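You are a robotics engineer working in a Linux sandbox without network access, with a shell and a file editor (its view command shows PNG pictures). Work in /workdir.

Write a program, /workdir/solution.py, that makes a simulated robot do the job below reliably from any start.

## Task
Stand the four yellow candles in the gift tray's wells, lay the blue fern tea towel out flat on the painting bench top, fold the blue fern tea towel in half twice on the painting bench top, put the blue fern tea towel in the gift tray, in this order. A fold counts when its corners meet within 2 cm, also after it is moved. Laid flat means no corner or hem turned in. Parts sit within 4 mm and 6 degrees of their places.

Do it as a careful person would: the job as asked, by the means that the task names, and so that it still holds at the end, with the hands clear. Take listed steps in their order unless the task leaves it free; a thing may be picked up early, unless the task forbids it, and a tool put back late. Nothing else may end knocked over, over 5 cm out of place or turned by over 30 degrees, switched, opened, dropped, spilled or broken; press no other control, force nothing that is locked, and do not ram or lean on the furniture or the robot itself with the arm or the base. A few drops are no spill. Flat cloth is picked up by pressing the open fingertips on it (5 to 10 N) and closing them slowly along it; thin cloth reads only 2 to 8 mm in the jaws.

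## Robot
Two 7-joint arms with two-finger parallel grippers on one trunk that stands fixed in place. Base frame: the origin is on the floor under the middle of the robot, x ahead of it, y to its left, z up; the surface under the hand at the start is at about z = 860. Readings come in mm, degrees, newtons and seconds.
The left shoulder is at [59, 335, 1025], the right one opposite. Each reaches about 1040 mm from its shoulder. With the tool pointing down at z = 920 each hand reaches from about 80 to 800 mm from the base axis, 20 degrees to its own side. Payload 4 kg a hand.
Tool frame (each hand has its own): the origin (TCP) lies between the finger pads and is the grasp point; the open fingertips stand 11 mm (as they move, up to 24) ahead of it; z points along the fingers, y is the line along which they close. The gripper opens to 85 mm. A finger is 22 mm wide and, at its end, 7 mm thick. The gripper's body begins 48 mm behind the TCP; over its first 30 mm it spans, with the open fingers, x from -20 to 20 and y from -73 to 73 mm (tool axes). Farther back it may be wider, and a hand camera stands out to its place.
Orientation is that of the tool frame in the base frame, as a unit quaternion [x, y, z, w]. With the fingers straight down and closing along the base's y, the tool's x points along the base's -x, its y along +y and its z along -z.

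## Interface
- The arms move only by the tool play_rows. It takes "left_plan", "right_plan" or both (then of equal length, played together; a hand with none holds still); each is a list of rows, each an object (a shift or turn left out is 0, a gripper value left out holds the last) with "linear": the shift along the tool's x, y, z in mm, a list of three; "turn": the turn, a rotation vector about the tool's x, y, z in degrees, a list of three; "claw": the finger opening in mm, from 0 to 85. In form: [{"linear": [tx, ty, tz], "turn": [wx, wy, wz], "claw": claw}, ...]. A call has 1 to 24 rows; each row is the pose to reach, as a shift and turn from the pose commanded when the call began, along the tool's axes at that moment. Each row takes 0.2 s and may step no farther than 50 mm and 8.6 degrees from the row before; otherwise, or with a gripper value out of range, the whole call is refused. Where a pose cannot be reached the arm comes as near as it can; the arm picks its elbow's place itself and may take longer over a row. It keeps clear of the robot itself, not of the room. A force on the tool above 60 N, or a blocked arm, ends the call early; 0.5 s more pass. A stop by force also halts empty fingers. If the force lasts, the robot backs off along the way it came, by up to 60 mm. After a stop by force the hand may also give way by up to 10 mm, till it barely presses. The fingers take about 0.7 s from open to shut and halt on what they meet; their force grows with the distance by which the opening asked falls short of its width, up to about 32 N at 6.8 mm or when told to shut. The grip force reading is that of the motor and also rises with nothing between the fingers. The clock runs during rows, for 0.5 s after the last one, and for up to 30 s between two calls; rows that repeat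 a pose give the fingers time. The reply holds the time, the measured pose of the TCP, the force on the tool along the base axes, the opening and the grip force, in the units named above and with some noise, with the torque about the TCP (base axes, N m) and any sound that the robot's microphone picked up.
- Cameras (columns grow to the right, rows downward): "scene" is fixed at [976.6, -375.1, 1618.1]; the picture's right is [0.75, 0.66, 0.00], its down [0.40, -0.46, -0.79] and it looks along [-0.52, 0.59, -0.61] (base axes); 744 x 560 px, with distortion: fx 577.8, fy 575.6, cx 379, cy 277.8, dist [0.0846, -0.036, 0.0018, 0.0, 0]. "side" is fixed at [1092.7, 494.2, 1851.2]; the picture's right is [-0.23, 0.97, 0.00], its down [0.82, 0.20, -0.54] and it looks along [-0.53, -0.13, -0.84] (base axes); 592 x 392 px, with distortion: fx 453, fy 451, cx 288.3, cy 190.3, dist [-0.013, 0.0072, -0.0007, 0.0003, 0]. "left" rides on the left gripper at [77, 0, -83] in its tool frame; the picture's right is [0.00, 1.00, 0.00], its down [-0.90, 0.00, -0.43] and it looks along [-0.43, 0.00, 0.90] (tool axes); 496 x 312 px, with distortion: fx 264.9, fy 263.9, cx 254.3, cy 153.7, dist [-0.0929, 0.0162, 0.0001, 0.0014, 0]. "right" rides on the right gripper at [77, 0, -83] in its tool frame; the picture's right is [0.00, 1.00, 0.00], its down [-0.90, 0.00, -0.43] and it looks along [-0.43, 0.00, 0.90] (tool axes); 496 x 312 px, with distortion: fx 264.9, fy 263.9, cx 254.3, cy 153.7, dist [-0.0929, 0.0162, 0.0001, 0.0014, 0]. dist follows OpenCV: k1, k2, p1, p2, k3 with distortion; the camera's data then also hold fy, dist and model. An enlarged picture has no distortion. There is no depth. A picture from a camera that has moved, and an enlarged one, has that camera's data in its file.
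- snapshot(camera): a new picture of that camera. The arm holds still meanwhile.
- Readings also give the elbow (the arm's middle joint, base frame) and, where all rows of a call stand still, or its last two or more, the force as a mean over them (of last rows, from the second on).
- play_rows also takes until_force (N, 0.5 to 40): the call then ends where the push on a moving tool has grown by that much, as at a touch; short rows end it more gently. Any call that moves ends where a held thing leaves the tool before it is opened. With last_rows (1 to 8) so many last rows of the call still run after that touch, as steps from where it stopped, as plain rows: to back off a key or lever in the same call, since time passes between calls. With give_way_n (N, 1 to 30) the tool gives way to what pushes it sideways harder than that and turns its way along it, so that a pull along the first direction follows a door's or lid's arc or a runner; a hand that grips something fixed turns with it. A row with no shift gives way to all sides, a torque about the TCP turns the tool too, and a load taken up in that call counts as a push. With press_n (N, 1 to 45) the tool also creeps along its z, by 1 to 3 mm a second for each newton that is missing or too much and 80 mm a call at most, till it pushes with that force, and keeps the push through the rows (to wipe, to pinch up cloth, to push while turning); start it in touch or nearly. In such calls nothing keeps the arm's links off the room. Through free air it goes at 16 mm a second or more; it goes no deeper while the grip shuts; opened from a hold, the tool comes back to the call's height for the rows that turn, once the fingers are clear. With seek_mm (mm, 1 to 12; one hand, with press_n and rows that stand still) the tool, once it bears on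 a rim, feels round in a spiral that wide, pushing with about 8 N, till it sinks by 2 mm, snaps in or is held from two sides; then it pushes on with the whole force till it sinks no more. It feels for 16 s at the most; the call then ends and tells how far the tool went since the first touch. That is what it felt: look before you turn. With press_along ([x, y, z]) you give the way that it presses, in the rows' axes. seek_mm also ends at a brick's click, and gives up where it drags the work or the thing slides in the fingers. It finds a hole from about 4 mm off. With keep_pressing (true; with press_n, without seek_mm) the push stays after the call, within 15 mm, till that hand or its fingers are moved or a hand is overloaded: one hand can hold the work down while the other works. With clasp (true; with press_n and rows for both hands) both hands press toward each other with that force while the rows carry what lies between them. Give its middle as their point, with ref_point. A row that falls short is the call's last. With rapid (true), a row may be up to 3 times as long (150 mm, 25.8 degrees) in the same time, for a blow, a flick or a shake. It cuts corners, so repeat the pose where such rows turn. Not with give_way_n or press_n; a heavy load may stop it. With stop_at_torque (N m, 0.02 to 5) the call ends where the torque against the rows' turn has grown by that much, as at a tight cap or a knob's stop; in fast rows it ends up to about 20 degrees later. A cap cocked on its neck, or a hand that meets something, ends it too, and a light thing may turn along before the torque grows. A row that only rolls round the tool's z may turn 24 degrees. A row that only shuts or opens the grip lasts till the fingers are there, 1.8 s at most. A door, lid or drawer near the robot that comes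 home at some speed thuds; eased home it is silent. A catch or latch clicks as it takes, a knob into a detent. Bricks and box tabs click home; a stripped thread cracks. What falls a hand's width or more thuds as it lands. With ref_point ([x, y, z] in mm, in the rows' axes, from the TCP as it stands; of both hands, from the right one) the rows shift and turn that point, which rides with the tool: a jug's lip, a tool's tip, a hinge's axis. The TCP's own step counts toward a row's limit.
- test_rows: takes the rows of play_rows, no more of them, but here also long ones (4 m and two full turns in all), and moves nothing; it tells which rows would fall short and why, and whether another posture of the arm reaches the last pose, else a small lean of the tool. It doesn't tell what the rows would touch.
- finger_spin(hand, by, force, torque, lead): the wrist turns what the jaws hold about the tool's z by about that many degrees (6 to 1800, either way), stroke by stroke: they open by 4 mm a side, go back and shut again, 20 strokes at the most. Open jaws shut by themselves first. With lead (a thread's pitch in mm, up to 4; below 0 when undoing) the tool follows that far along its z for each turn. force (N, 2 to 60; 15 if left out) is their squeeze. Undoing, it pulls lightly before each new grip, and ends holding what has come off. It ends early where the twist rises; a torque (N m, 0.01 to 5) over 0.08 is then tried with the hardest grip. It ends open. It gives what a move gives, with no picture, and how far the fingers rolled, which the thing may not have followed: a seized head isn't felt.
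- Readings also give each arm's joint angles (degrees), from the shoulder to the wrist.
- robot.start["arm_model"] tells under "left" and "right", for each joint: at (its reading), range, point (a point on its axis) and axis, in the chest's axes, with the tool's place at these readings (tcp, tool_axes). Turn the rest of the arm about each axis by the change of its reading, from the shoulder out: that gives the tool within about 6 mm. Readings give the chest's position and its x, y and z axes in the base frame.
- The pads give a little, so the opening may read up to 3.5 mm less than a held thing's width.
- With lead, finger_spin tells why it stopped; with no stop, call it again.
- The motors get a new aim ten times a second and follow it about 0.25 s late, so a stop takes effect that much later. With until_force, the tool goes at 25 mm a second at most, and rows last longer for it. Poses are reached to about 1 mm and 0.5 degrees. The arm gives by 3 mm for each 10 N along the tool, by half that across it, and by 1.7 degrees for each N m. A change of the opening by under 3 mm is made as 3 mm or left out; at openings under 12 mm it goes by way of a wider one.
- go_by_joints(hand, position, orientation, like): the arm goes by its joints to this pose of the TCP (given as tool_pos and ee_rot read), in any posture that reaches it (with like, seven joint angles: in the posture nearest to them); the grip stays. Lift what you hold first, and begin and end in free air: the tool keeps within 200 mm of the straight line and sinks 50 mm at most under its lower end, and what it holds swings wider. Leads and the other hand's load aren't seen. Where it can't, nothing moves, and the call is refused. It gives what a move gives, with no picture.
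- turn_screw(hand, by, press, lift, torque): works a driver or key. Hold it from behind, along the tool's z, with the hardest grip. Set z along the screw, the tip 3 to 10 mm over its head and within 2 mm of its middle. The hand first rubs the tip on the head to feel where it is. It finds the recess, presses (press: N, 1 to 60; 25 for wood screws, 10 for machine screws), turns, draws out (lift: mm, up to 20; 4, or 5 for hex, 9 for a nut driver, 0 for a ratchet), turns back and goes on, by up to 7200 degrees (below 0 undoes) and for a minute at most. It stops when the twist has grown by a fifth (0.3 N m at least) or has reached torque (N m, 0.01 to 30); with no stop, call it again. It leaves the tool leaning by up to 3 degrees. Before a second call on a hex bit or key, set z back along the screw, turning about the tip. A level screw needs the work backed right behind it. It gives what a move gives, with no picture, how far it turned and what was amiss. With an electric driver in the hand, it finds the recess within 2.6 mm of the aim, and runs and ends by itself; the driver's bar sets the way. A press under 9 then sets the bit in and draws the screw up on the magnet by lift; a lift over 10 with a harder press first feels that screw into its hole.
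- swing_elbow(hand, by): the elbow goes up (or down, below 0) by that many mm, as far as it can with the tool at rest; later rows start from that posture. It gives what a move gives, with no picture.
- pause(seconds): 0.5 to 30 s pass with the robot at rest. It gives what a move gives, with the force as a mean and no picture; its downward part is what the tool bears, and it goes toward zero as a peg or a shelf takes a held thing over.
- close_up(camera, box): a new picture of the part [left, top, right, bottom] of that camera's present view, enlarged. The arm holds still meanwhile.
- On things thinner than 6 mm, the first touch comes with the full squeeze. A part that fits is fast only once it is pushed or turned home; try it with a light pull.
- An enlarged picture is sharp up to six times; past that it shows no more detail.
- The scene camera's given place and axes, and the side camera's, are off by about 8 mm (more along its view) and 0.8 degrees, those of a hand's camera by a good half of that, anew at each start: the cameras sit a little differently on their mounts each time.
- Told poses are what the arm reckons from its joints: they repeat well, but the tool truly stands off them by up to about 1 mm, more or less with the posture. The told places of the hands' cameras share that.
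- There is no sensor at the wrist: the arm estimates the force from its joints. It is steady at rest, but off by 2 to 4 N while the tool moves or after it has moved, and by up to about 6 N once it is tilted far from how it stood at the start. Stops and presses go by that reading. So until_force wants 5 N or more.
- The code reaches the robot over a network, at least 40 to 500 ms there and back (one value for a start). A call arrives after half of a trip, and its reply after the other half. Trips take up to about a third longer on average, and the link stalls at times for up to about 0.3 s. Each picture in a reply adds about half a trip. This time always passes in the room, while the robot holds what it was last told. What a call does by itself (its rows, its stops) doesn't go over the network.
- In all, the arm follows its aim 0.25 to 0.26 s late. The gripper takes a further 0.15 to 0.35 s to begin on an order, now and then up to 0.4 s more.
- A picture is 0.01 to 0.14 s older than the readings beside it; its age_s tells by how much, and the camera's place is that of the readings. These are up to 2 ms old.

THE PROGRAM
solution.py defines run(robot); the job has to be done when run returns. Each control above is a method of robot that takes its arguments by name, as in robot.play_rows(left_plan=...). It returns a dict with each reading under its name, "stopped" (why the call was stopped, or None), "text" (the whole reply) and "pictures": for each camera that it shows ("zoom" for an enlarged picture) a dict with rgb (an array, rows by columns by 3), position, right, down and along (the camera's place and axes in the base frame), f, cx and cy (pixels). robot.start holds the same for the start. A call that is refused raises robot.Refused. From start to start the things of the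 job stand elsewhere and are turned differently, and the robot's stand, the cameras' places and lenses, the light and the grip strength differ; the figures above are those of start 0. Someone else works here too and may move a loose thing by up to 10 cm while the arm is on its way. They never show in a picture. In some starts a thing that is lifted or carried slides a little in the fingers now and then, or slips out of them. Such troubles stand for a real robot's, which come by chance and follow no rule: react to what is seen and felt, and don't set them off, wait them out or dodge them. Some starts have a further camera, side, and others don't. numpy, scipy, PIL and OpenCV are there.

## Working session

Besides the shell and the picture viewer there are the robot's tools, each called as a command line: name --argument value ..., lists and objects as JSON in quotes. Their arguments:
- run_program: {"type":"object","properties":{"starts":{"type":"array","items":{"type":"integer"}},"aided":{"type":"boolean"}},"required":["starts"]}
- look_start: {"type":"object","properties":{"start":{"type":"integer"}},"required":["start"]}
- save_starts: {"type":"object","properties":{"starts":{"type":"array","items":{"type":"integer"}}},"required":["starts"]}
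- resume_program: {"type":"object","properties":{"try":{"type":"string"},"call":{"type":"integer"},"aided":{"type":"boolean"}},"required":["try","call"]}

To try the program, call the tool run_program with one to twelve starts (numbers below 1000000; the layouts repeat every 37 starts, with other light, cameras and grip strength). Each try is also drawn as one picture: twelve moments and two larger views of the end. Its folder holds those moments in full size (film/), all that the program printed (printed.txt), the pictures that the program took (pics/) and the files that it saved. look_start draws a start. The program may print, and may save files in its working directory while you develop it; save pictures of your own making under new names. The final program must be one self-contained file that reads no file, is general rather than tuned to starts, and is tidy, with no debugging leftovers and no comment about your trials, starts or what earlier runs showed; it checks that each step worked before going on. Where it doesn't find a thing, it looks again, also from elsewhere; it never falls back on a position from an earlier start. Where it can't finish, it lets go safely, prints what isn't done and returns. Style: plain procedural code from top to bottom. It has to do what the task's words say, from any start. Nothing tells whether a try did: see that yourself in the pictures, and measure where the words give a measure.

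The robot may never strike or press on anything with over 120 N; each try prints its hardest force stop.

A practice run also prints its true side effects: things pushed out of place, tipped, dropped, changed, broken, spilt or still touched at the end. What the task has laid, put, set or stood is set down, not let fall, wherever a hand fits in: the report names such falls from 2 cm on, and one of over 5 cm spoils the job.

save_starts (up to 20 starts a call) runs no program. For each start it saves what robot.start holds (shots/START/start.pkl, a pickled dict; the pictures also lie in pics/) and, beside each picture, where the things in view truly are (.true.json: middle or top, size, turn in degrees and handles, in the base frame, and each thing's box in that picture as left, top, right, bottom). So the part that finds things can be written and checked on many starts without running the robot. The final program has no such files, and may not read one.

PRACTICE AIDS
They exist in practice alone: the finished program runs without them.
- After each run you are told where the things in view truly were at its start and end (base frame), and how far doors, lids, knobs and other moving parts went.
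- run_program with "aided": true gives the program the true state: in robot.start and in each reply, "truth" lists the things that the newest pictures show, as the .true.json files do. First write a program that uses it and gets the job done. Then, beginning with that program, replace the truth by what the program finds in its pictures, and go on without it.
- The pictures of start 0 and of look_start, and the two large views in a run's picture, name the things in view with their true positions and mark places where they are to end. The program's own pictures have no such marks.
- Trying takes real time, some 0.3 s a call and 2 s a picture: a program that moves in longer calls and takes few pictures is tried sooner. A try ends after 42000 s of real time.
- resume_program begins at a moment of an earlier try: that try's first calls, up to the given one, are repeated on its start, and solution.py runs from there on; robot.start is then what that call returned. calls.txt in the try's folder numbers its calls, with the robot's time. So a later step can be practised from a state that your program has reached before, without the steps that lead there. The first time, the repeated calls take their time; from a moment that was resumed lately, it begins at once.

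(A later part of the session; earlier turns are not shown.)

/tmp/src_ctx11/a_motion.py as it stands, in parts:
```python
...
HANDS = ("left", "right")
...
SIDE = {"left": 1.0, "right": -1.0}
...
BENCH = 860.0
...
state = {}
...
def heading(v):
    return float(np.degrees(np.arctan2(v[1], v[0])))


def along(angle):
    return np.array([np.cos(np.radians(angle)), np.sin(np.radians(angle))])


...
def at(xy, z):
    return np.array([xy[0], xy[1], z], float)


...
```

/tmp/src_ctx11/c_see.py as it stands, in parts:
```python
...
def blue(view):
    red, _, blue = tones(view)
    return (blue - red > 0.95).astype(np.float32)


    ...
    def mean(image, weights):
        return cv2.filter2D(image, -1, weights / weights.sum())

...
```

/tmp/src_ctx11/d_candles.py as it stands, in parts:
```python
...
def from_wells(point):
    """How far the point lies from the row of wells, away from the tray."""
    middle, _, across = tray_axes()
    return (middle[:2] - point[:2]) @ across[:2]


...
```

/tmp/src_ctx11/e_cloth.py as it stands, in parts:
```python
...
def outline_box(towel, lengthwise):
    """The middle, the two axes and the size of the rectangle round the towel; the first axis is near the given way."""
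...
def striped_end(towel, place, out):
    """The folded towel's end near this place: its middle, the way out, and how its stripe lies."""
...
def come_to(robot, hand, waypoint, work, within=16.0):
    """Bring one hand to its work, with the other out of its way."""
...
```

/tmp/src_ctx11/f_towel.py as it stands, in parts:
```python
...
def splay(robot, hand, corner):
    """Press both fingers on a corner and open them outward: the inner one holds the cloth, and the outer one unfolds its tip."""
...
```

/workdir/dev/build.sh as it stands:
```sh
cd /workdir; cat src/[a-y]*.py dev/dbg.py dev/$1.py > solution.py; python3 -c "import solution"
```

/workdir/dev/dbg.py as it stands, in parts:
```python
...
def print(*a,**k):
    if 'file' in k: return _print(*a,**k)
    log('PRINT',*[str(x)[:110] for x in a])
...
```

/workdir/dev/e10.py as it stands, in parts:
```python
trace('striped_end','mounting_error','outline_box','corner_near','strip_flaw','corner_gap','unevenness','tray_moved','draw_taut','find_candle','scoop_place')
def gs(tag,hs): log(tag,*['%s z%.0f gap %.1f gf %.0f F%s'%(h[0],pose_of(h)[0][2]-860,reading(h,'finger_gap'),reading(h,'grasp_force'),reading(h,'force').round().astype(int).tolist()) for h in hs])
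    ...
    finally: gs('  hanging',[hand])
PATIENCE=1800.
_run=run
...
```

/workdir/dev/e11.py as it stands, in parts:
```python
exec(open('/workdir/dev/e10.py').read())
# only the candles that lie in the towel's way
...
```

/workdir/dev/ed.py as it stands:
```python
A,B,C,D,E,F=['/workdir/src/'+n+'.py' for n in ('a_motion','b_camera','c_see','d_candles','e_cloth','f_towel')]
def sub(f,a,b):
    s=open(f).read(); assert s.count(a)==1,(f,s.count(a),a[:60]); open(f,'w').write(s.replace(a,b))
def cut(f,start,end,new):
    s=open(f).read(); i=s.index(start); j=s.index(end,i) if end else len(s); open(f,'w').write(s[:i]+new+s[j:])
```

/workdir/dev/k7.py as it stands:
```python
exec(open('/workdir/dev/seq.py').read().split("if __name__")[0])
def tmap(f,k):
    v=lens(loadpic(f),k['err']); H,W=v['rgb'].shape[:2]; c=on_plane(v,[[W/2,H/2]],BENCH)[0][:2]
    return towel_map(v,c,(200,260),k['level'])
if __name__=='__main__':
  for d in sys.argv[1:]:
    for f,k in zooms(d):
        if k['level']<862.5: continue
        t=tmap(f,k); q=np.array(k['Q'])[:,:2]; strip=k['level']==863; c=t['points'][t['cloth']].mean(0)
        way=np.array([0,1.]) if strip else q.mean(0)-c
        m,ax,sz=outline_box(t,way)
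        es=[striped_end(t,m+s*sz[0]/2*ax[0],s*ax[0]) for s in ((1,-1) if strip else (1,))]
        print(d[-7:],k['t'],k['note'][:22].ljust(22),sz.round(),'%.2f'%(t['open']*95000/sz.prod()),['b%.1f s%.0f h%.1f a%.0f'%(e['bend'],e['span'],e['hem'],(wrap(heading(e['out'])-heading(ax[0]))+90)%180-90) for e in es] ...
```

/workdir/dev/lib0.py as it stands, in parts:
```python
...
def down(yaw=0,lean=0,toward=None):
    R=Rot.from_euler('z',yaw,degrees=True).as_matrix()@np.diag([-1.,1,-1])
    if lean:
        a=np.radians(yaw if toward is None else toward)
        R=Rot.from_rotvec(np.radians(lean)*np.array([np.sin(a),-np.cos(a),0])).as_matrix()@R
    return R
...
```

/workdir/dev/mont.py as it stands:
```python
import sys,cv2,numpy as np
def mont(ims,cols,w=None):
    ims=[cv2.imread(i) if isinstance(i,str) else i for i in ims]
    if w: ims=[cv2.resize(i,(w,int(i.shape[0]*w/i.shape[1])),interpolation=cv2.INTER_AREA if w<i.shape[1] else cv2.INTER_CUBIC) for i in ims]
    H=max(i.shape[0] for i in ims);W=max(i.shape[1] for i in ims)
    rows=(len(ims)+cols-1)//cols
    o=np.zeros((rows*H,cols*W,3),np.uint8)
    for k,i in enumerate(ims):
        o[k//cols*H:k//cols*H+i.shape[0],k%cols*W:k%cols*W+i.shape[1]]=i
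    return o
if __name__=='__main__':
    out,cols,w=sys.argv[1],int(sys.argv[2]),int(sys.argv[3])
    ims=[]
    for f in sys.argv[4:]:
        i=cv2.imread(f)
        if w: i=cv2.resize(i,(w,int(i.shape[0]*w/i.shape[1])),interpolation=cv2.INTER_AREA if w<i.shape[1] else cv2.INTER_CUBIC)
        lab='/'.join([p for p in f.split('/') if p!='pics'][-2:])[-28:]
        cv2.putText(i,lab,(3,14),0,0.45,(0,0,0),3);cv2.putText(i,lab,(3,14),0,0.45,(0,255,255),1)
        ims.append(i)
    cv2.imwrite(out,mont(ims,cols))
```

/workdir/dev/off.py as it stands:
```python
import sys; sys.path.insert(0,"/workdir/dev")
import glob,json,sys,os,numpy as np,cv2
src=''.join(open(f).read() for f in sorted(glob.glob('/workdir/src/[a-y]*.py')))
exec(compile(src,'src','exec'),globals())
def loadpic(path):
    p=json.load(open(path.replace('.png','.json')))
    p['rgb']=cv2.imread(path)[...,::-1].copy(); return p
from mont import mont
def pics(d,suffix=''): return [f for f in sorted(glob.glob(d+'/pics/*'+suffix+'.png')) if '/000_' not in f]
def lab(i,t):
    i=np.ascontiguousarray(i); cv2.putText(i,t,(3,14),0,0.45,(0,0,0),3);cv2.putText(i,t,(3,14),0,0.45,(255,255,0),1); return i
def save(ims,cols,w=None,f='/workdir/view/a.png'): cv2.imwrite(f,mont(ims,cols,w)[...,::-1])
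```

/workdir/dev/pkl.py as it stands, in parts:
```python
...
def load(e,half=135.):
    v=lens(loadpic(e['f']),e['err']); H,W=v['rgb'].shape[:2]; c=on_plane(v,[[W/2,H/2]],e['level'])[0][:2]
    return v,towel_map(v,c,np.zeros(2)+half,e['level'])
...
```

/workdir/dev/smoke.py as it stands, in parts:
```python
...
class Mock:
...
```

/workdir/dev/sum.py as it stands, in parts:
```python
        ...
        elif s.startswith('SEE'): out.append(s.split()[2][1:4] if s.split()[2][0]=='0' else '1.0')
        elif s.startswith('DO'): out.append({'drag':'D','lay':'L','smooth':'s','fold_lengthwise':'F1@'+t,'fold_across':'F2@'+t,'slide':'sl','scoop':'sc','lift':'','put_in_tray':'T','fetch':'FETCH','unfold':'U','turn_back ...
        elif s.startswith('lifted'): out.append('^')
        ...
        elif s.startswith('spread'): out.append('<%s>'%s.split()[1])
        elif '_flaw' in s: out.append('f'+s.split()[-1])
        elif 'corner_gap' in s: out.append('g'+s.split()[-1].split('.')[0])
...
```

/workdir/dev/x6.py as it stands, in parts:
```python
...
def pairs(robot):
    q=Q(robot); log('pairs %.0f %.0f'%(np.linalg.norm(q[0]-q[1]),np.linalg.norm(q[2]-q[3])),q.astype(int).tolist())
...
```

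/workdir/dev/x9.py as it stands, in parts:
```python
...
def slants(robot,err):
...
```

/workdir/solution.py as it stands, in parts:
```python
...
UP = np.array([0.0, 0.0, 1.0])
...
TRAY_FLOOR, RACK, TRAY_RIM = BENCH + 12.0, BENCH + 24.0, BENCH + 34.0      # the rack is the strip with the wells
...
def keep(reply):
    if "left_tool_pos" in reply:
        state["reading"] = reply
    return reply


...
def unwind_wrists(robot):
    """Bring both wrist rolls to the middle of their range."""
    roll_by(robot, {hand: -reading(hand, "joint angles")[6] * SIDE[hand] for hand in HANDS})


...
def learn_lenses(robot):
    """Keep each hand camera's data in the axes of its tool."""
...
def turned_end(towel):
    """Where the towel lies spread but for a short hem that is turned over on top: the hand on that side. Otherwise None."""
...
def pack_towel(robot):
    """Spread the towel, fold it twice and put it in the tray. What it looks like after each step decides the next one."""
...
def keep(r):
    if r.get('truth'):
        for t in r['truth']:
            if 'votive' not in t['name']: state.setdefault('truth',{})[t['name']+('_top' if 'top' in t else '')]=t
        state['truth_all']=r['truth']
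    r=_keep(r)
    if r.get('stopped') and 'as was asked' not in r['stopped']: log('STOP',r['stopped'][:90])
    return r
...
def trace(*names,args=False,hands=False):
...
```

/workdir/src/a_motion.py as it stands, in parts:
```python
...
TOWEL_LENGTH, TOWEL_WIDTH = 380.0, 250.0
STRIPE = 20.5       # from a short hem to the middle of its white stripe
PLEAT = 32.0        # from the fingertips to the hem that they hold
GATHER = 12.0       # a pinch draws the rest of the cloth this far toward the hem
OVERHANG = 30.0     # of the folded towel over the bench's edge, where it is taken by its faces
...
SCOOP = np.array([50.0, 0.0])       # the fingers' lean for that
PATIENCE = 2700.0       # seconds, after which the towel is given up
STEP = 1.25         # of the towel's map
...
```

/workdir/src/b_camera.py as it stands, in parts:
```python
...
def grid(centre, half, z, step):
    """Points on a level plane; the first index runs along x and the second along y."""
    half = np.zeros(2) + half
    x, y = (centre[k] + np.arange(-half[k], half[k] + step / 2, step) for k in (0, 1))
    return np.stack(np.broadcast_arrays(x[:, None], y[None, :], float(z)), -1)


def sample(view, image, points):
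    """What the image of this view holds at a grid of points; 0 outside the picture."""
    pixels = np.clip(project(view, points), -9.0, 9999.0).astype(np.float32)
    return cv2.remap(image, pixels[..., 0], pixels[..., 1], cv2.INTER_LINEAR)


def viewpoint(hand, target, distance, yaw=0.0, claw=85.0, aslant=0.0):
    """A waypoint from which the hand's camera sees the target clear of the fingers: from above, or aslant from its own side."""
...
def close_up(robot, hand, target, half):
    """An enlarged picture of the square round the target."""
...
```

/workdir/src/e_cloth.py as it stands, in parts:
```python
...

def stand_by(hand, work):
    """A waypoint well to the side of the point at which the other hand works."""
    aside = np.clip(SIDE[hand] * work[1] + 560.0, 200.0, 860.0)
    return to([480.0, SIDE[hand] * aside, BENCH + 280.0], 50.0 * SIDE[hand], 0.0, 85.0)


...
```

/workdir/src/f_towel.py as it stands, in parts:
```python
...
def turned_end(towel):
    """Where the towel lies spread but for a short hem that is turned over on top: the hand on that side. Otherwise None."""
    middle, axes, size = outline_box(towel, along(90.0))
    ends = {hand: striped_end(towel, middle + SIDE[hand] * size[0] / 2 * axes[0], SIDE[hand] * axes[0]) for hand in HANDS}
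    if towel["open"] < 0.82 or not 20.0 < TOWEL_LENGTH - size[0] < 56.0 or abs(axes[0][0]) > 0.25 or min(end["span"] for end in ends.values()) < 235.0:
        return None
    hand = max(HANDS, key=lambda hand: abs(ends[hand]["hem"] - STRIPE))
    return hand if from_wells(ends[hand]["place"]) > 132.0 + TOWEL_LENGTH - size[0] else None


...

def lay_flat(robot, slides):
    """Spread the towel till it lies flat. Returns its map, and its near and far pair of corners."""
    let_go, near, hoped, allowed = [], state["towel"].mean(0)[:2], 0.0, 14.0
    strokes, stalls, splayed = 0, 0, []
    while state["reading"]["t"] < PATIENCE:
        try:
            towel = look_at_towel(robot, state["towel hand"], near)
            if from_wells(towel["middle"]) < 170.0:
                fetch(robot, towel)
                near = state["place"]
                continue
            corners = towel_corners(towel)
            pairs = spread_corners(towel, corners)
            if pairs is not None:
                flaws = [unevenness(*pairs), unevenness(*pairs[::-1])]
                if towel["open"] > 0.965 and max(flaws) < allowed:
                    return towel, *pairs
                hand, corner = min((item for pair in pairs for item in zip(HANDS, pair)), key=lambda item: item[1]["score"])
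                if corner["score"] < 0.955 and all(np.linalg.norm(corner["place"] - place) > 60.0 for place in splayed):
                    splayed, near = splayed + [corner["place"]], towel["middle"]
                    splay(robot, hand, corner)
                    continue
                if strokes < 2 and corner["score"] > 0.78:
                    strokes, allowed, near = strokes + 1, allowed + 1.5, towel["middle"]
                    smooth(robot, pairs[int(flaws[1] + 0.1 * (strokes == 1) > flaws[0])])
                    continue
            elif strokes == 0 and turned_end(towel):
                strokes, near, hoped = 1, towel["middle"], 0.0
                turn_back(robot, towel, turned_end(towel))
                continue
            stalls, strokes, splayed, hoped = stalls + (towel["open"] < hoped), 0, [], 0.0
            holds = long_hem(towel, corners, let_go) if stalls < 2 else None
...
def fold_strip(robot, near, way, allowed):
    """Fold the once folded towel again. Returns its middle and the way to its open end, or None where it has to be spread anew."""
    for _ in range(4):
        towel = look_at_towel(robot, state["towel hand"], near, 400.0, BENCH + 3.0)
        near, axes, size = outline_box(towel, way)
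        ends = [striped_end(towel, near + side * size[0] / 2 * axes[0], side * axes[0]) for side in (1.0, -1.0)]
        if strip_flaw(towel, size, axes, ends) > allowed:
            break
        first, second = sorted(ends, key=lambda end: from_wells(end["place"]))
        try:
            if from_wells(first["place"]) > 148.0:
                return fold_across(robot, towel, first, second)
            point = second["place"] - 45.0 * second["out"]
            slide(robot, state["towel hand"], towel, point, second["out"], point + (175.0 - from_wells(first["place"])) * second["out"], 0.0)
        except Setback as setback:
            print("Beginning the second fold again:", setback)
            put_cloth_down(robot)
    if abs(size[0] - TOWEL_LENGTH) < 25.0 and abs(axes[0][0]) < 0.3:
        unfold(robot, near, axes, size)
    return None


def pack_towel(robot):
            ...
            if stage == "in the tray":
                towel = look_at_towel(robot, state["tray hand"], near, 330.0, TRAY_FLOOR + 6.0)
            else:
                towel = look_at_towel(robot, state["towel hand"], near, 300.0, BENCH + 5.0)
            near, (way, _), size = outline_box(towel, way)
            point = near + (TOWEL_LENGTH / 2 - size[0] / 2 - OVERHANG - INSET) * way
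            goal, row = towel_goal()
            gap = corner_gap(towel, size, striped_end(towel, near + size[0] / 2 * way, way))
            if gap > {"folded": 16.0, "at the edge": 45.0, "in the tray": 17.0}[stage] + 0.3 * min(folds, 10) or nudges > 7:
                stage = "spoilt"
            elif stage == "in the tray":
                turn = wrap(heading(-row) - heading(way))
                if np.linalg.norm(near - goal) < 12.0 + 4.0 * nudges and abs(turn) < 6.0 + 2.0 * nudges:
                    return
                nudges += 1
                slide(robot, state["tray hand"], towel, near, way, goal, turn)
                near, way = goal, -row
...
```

resume_program --try "068_start156" --call 154 --aided true

```text
start 156: the program ran to its end; ended at 304 s after 16 calls; force stops 0; side effects: none; picture: runs/070_start156/film.png
truly, at the start (base frame, mm): beeswax votive middle [524.0, 128.0, 898.0], turned 101.0 degrees; beeswax votive middle [714.0, 154.0, 898.0], turned -85.0 degrees; beeswax votive middle [586.0, 136.0, 898.0], turned -40.0 degrees; beeswax votive middle [708.0, 50.0, 877.0], turned 3.0 degrees; blue fern tea towel middle [592.0, -386.0, 876.0], its own corners [[543.0, -487.0, 875.0], [620.0, -446.0, 861.0], [735.0, -353.0, 861.0], [503.0, -295.0, 866.0]], 33% lying open; painting bench top top [890.0, 200.0, 860.0], turned -90.0 degrees; gift tray top [595.0, 347.0, 872.0], turned -90.0 degrees; gift tray middle [595.0, 320.0, 881.0], turned -90.0 degrees; gift parts board middle [595.0, 280.0, 864.0], turned -90.0 degrees
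truly, at the end (base frame, mm): beeswax votive middle [508.0, 227.0, 902.0], turned 100.0 degrees; beeswax votive middle [683.0, 227.0, 902.0], turned -84.0 degrees; beeswax votive middle [566.0, 227.0, 902.0], turned -40.0 degrees; beeswax votive middle [624.0, 228.0, 902.0], turned 115.0 degrees; blue fern tea towel middle [631.0, -164.0, 861.0], its own corners [[526.0, -364.0, 861.0], [775.0, -336.0, 863.0], [739.0, 36.0, 861.0], [489.0, 7.0, 866.0]], 99% lying open; painting bench top top [890.0, 200.0, 860.0], turned -90.0 degrees; gift tray top [595.0, 347.0, 872.0], turned -90.0 degrees; glass muller middle [880.0, -300.0, 910.0], turned 90.0 degrees; wooden palette middle [830.0, -480.0, 862.0], turned -86.0 degrees
truly, parts that move: painting bench top right drawer slides from 0 (shut) to 601 (open) mm: 0 at the start, 0 to 0 on the way, 0 at the end; painting bench top left drawer slides from 0 (shut) to 601 (open) mm: 0 at the start, 0 to 0 on the way, 0 at the end; painting bench bottom right drawer slides from 0 (shut) to 601 (open) mm: 0 at the start, 0 to 0 on the way, 0 at the end; painting bench bottom left drawer slides from 0 (shut) to 601 (open) mm: 0 at the start, 0 to 0 on the way, 0 at the end; painting bench top far right drawer slides from 0 (shut) to 601 (open) mm: 0 at the start, 0 to 0 on the way, 0 at the end; painting bench bottom far right drawer slides from 0 (shut) to 601 (open) mm: 0 at the start, 0 to 0 on the way, 0 at the end
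```

resume_program --try "068_start179" --call 169 --aided true

```text
start 179: the program ran to its end; ended at 377 s after 16 calls; force stops 0; side effects: none; picture: runs/071_start179/film.png
truly, at the start (base frame, mm): beeswax votive middle [348.0, 595.0, 898.0], turned -90.0 degrees; beeswax votive middle [419.0, 561.0, 898.0], turned -78.0 degrees; beeswax votive middle [477.0, 595.0, 898.0], turned -90.0 degrees; beeswax votive middle [620.0, 603.0, 877.0], turned -89.0 degrees; blue fern tea towel middle [435.0, 48.0, 881.0], its own corners [[327.0, -41.0, 861.0], [464.0, 10.0, 861.0], [540.0, 64.0, 934.0], [337.0, 95.0, 861.0]], 27% lying open; painting bench top top [740.0, 650.0, 860.0], turned -90.0 degrees; gift tray top [445.0, 797.0, 872.0], turned -90.0 degrees; wooden palette middle [680.0, -30.0, 862.0], turned -86.0 degrees; glass muller middle [730.0, 150.0, 910.0], turned 90.0 degrees; painting bench top far right drawer middle [677.0, -41.0, 730.0], slid to 0.0 (shut 0.0, open 601.0)
truly, at the end (base frame, mm): beeswax votive middle [358.0, 676.0, 902.0], turned -91.0 degrees; beeswax votive middle [418.0, 676.0, 902.0], turned -78.0 degrees; beeswax votive middle [475.0, 677.0, 902.0], turned -90.0 degrees; beeswax votive middle [533.0, 676.0, 902.0], turned -11.0 degrees; blue fern tea towel middle [472.0, 57.0, 861.0], its own corners [[589.0, -136.0, 870.0], [335.0, -123.0, 861.0], [355.0, 249.0, 861.0], [605.0, 237.0, 867.0]], 99% lying open; painting bench top top [740.0, 650.0, 860.0], turned -90.0 degrees; gift tray top [445.0, 797.0, 872.0], turned -90.0 degrees; wooden palette middle [680.0, -30.0, 862.0], turned -86.0 degrees; glass muller middle [730.0, 150.0, 910.0], turned 90.0 degrees; painting bench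 top far right drawer middle [677.0, -41.0, 730.0], slid to 0.0 (shut 0.0, open 601.0)
truly, parts that move: painting bench top far right drawer slides from 0 (shut) to 601 (open) mm: 0 at the start, 0 to 0 on the way, 0 at the end; painting bench top right drawer slides from 0 (shut) to 601 (open) mm: 0 at the start, 0 to 0 on the way, 0 at the end; painting bench top left drawer slides from 0 (shut) to 601 (open) mm: 0 at the start, 0 to 0 on the way, 0 at the end; painting bench bottom right drawer slides from 0 (shut) to 601 (open) mm: 0 at the start, 0 to 0 on the way, 0 at the end; painting bench bottom left drawer slides from 0 (shut) to 601 (open) mm: 0 at the start, 0 to 0 on the way, 0 at the end; painting bench bottom far right drawer slides from 0 (shut) to 601 (open) mm: 0 at the start, 0 to 0 on the way, 0 at the end; brush spinner crank turns from 0 (shut) to 360 (open) degrees: -0 at the start, -0 to -0 on the way, -0 at the end
```

resume_program --try "068_start167" --call 166 --aided true

```text
start 167: the program ran to its end; ended at 398 s after 16 calls; force stops 0; side effects: none; picture: runs/072_start167/film.png
truly, at the start (base frame, mm): beeswax votive middle [473.0, 113.0, 898.0], turned 131.0 degrees; beeswax votive middle [549.0, 54.0, 877.0], turned 3.0 degrees; beeswax votive middle [625.0, 120.0, 898.0], turned 98.0 degrees; beeswax votive middle [699.0, 59.0, 877.0], turned 4.0 degrees; blue fern tea towel middle [582.0, -415.0, 882.0], its own corners [[530.0, -513.0, 867.0], [616.0, -485.0, 861.0], [681.0, -407.0, 876.0], [531.0, -413.0, 863.0]], 24% lying open; painting bench top top [890.0, 200.0, 860.0], turned -90.0 degrees; gift tray top [595.0, 347.0, 872.0], turned -90.0 degrees; gift tray middle [595.0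, 320.0, 881.0], turned -90.0 degrees; gift parts board middle [595.0, 280.0, 864.0], turned -90.0 degrees
truly, at the end (base frame, mm): beeswax votive middle [509.0, 229.0, 902.0], turned 130.0 degrees; beeswax votive middle [682.0, 230.0, 902.0], turned 83.0 degrees; beeswax votive middle [624.0, 229.0, 902.0], turned 98.0 degrees; beeswax votive middle [567.0, 228.0, 902.0], turned 56.0 degrees; blue fern tea towel middle [614.0, -131.0, 862.0], its own corners [[491.0, -320.0, 862.0], [741.0, -318.0, 872.0], [740.0, 58.0, 872.0], [486.0, 53.0, 861.0]], 99% lying open; painting bench top top [890.0, 200.0, 860.0], turned -90.0 degrees; gift tray top [595.0, 348.0, 872.0], turned -90.0 degrees; glass muller middle [880.0, -300.0, 910.0], turned 90.0 degrees
truly, parts that move: painting bench top right drawer slides from 0 (shut) to 601 (open) mm: 0 at the start, 0 to 0 on the way, 0 at the end; painting bench top left drawer slides from 0 (shut) to 601 (open) mm: 0 at the start, 0 to 0 on the way, 0 at the end; painting bench bottom right drawer slides from 0 (shut) to 601 (open) mm: 0 at the start, 0 to 0 on the way, 0 at the end; painting bench bottom left drawer slides from 0 (shut) to 601 (open) mm: 0 at the start, 0 to 0 on the way, 0 at the end; painting bench top far right drawer slides from 0 (shut) to 601 (open) mm: 0 at the start, 0 to 0 on the way, 0 at the end; painting bench bottom far right drawer slides from 0 (shut) to 601 (open) mm: 0 at the start, 0 to 0 on the way, 0 at the end
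```

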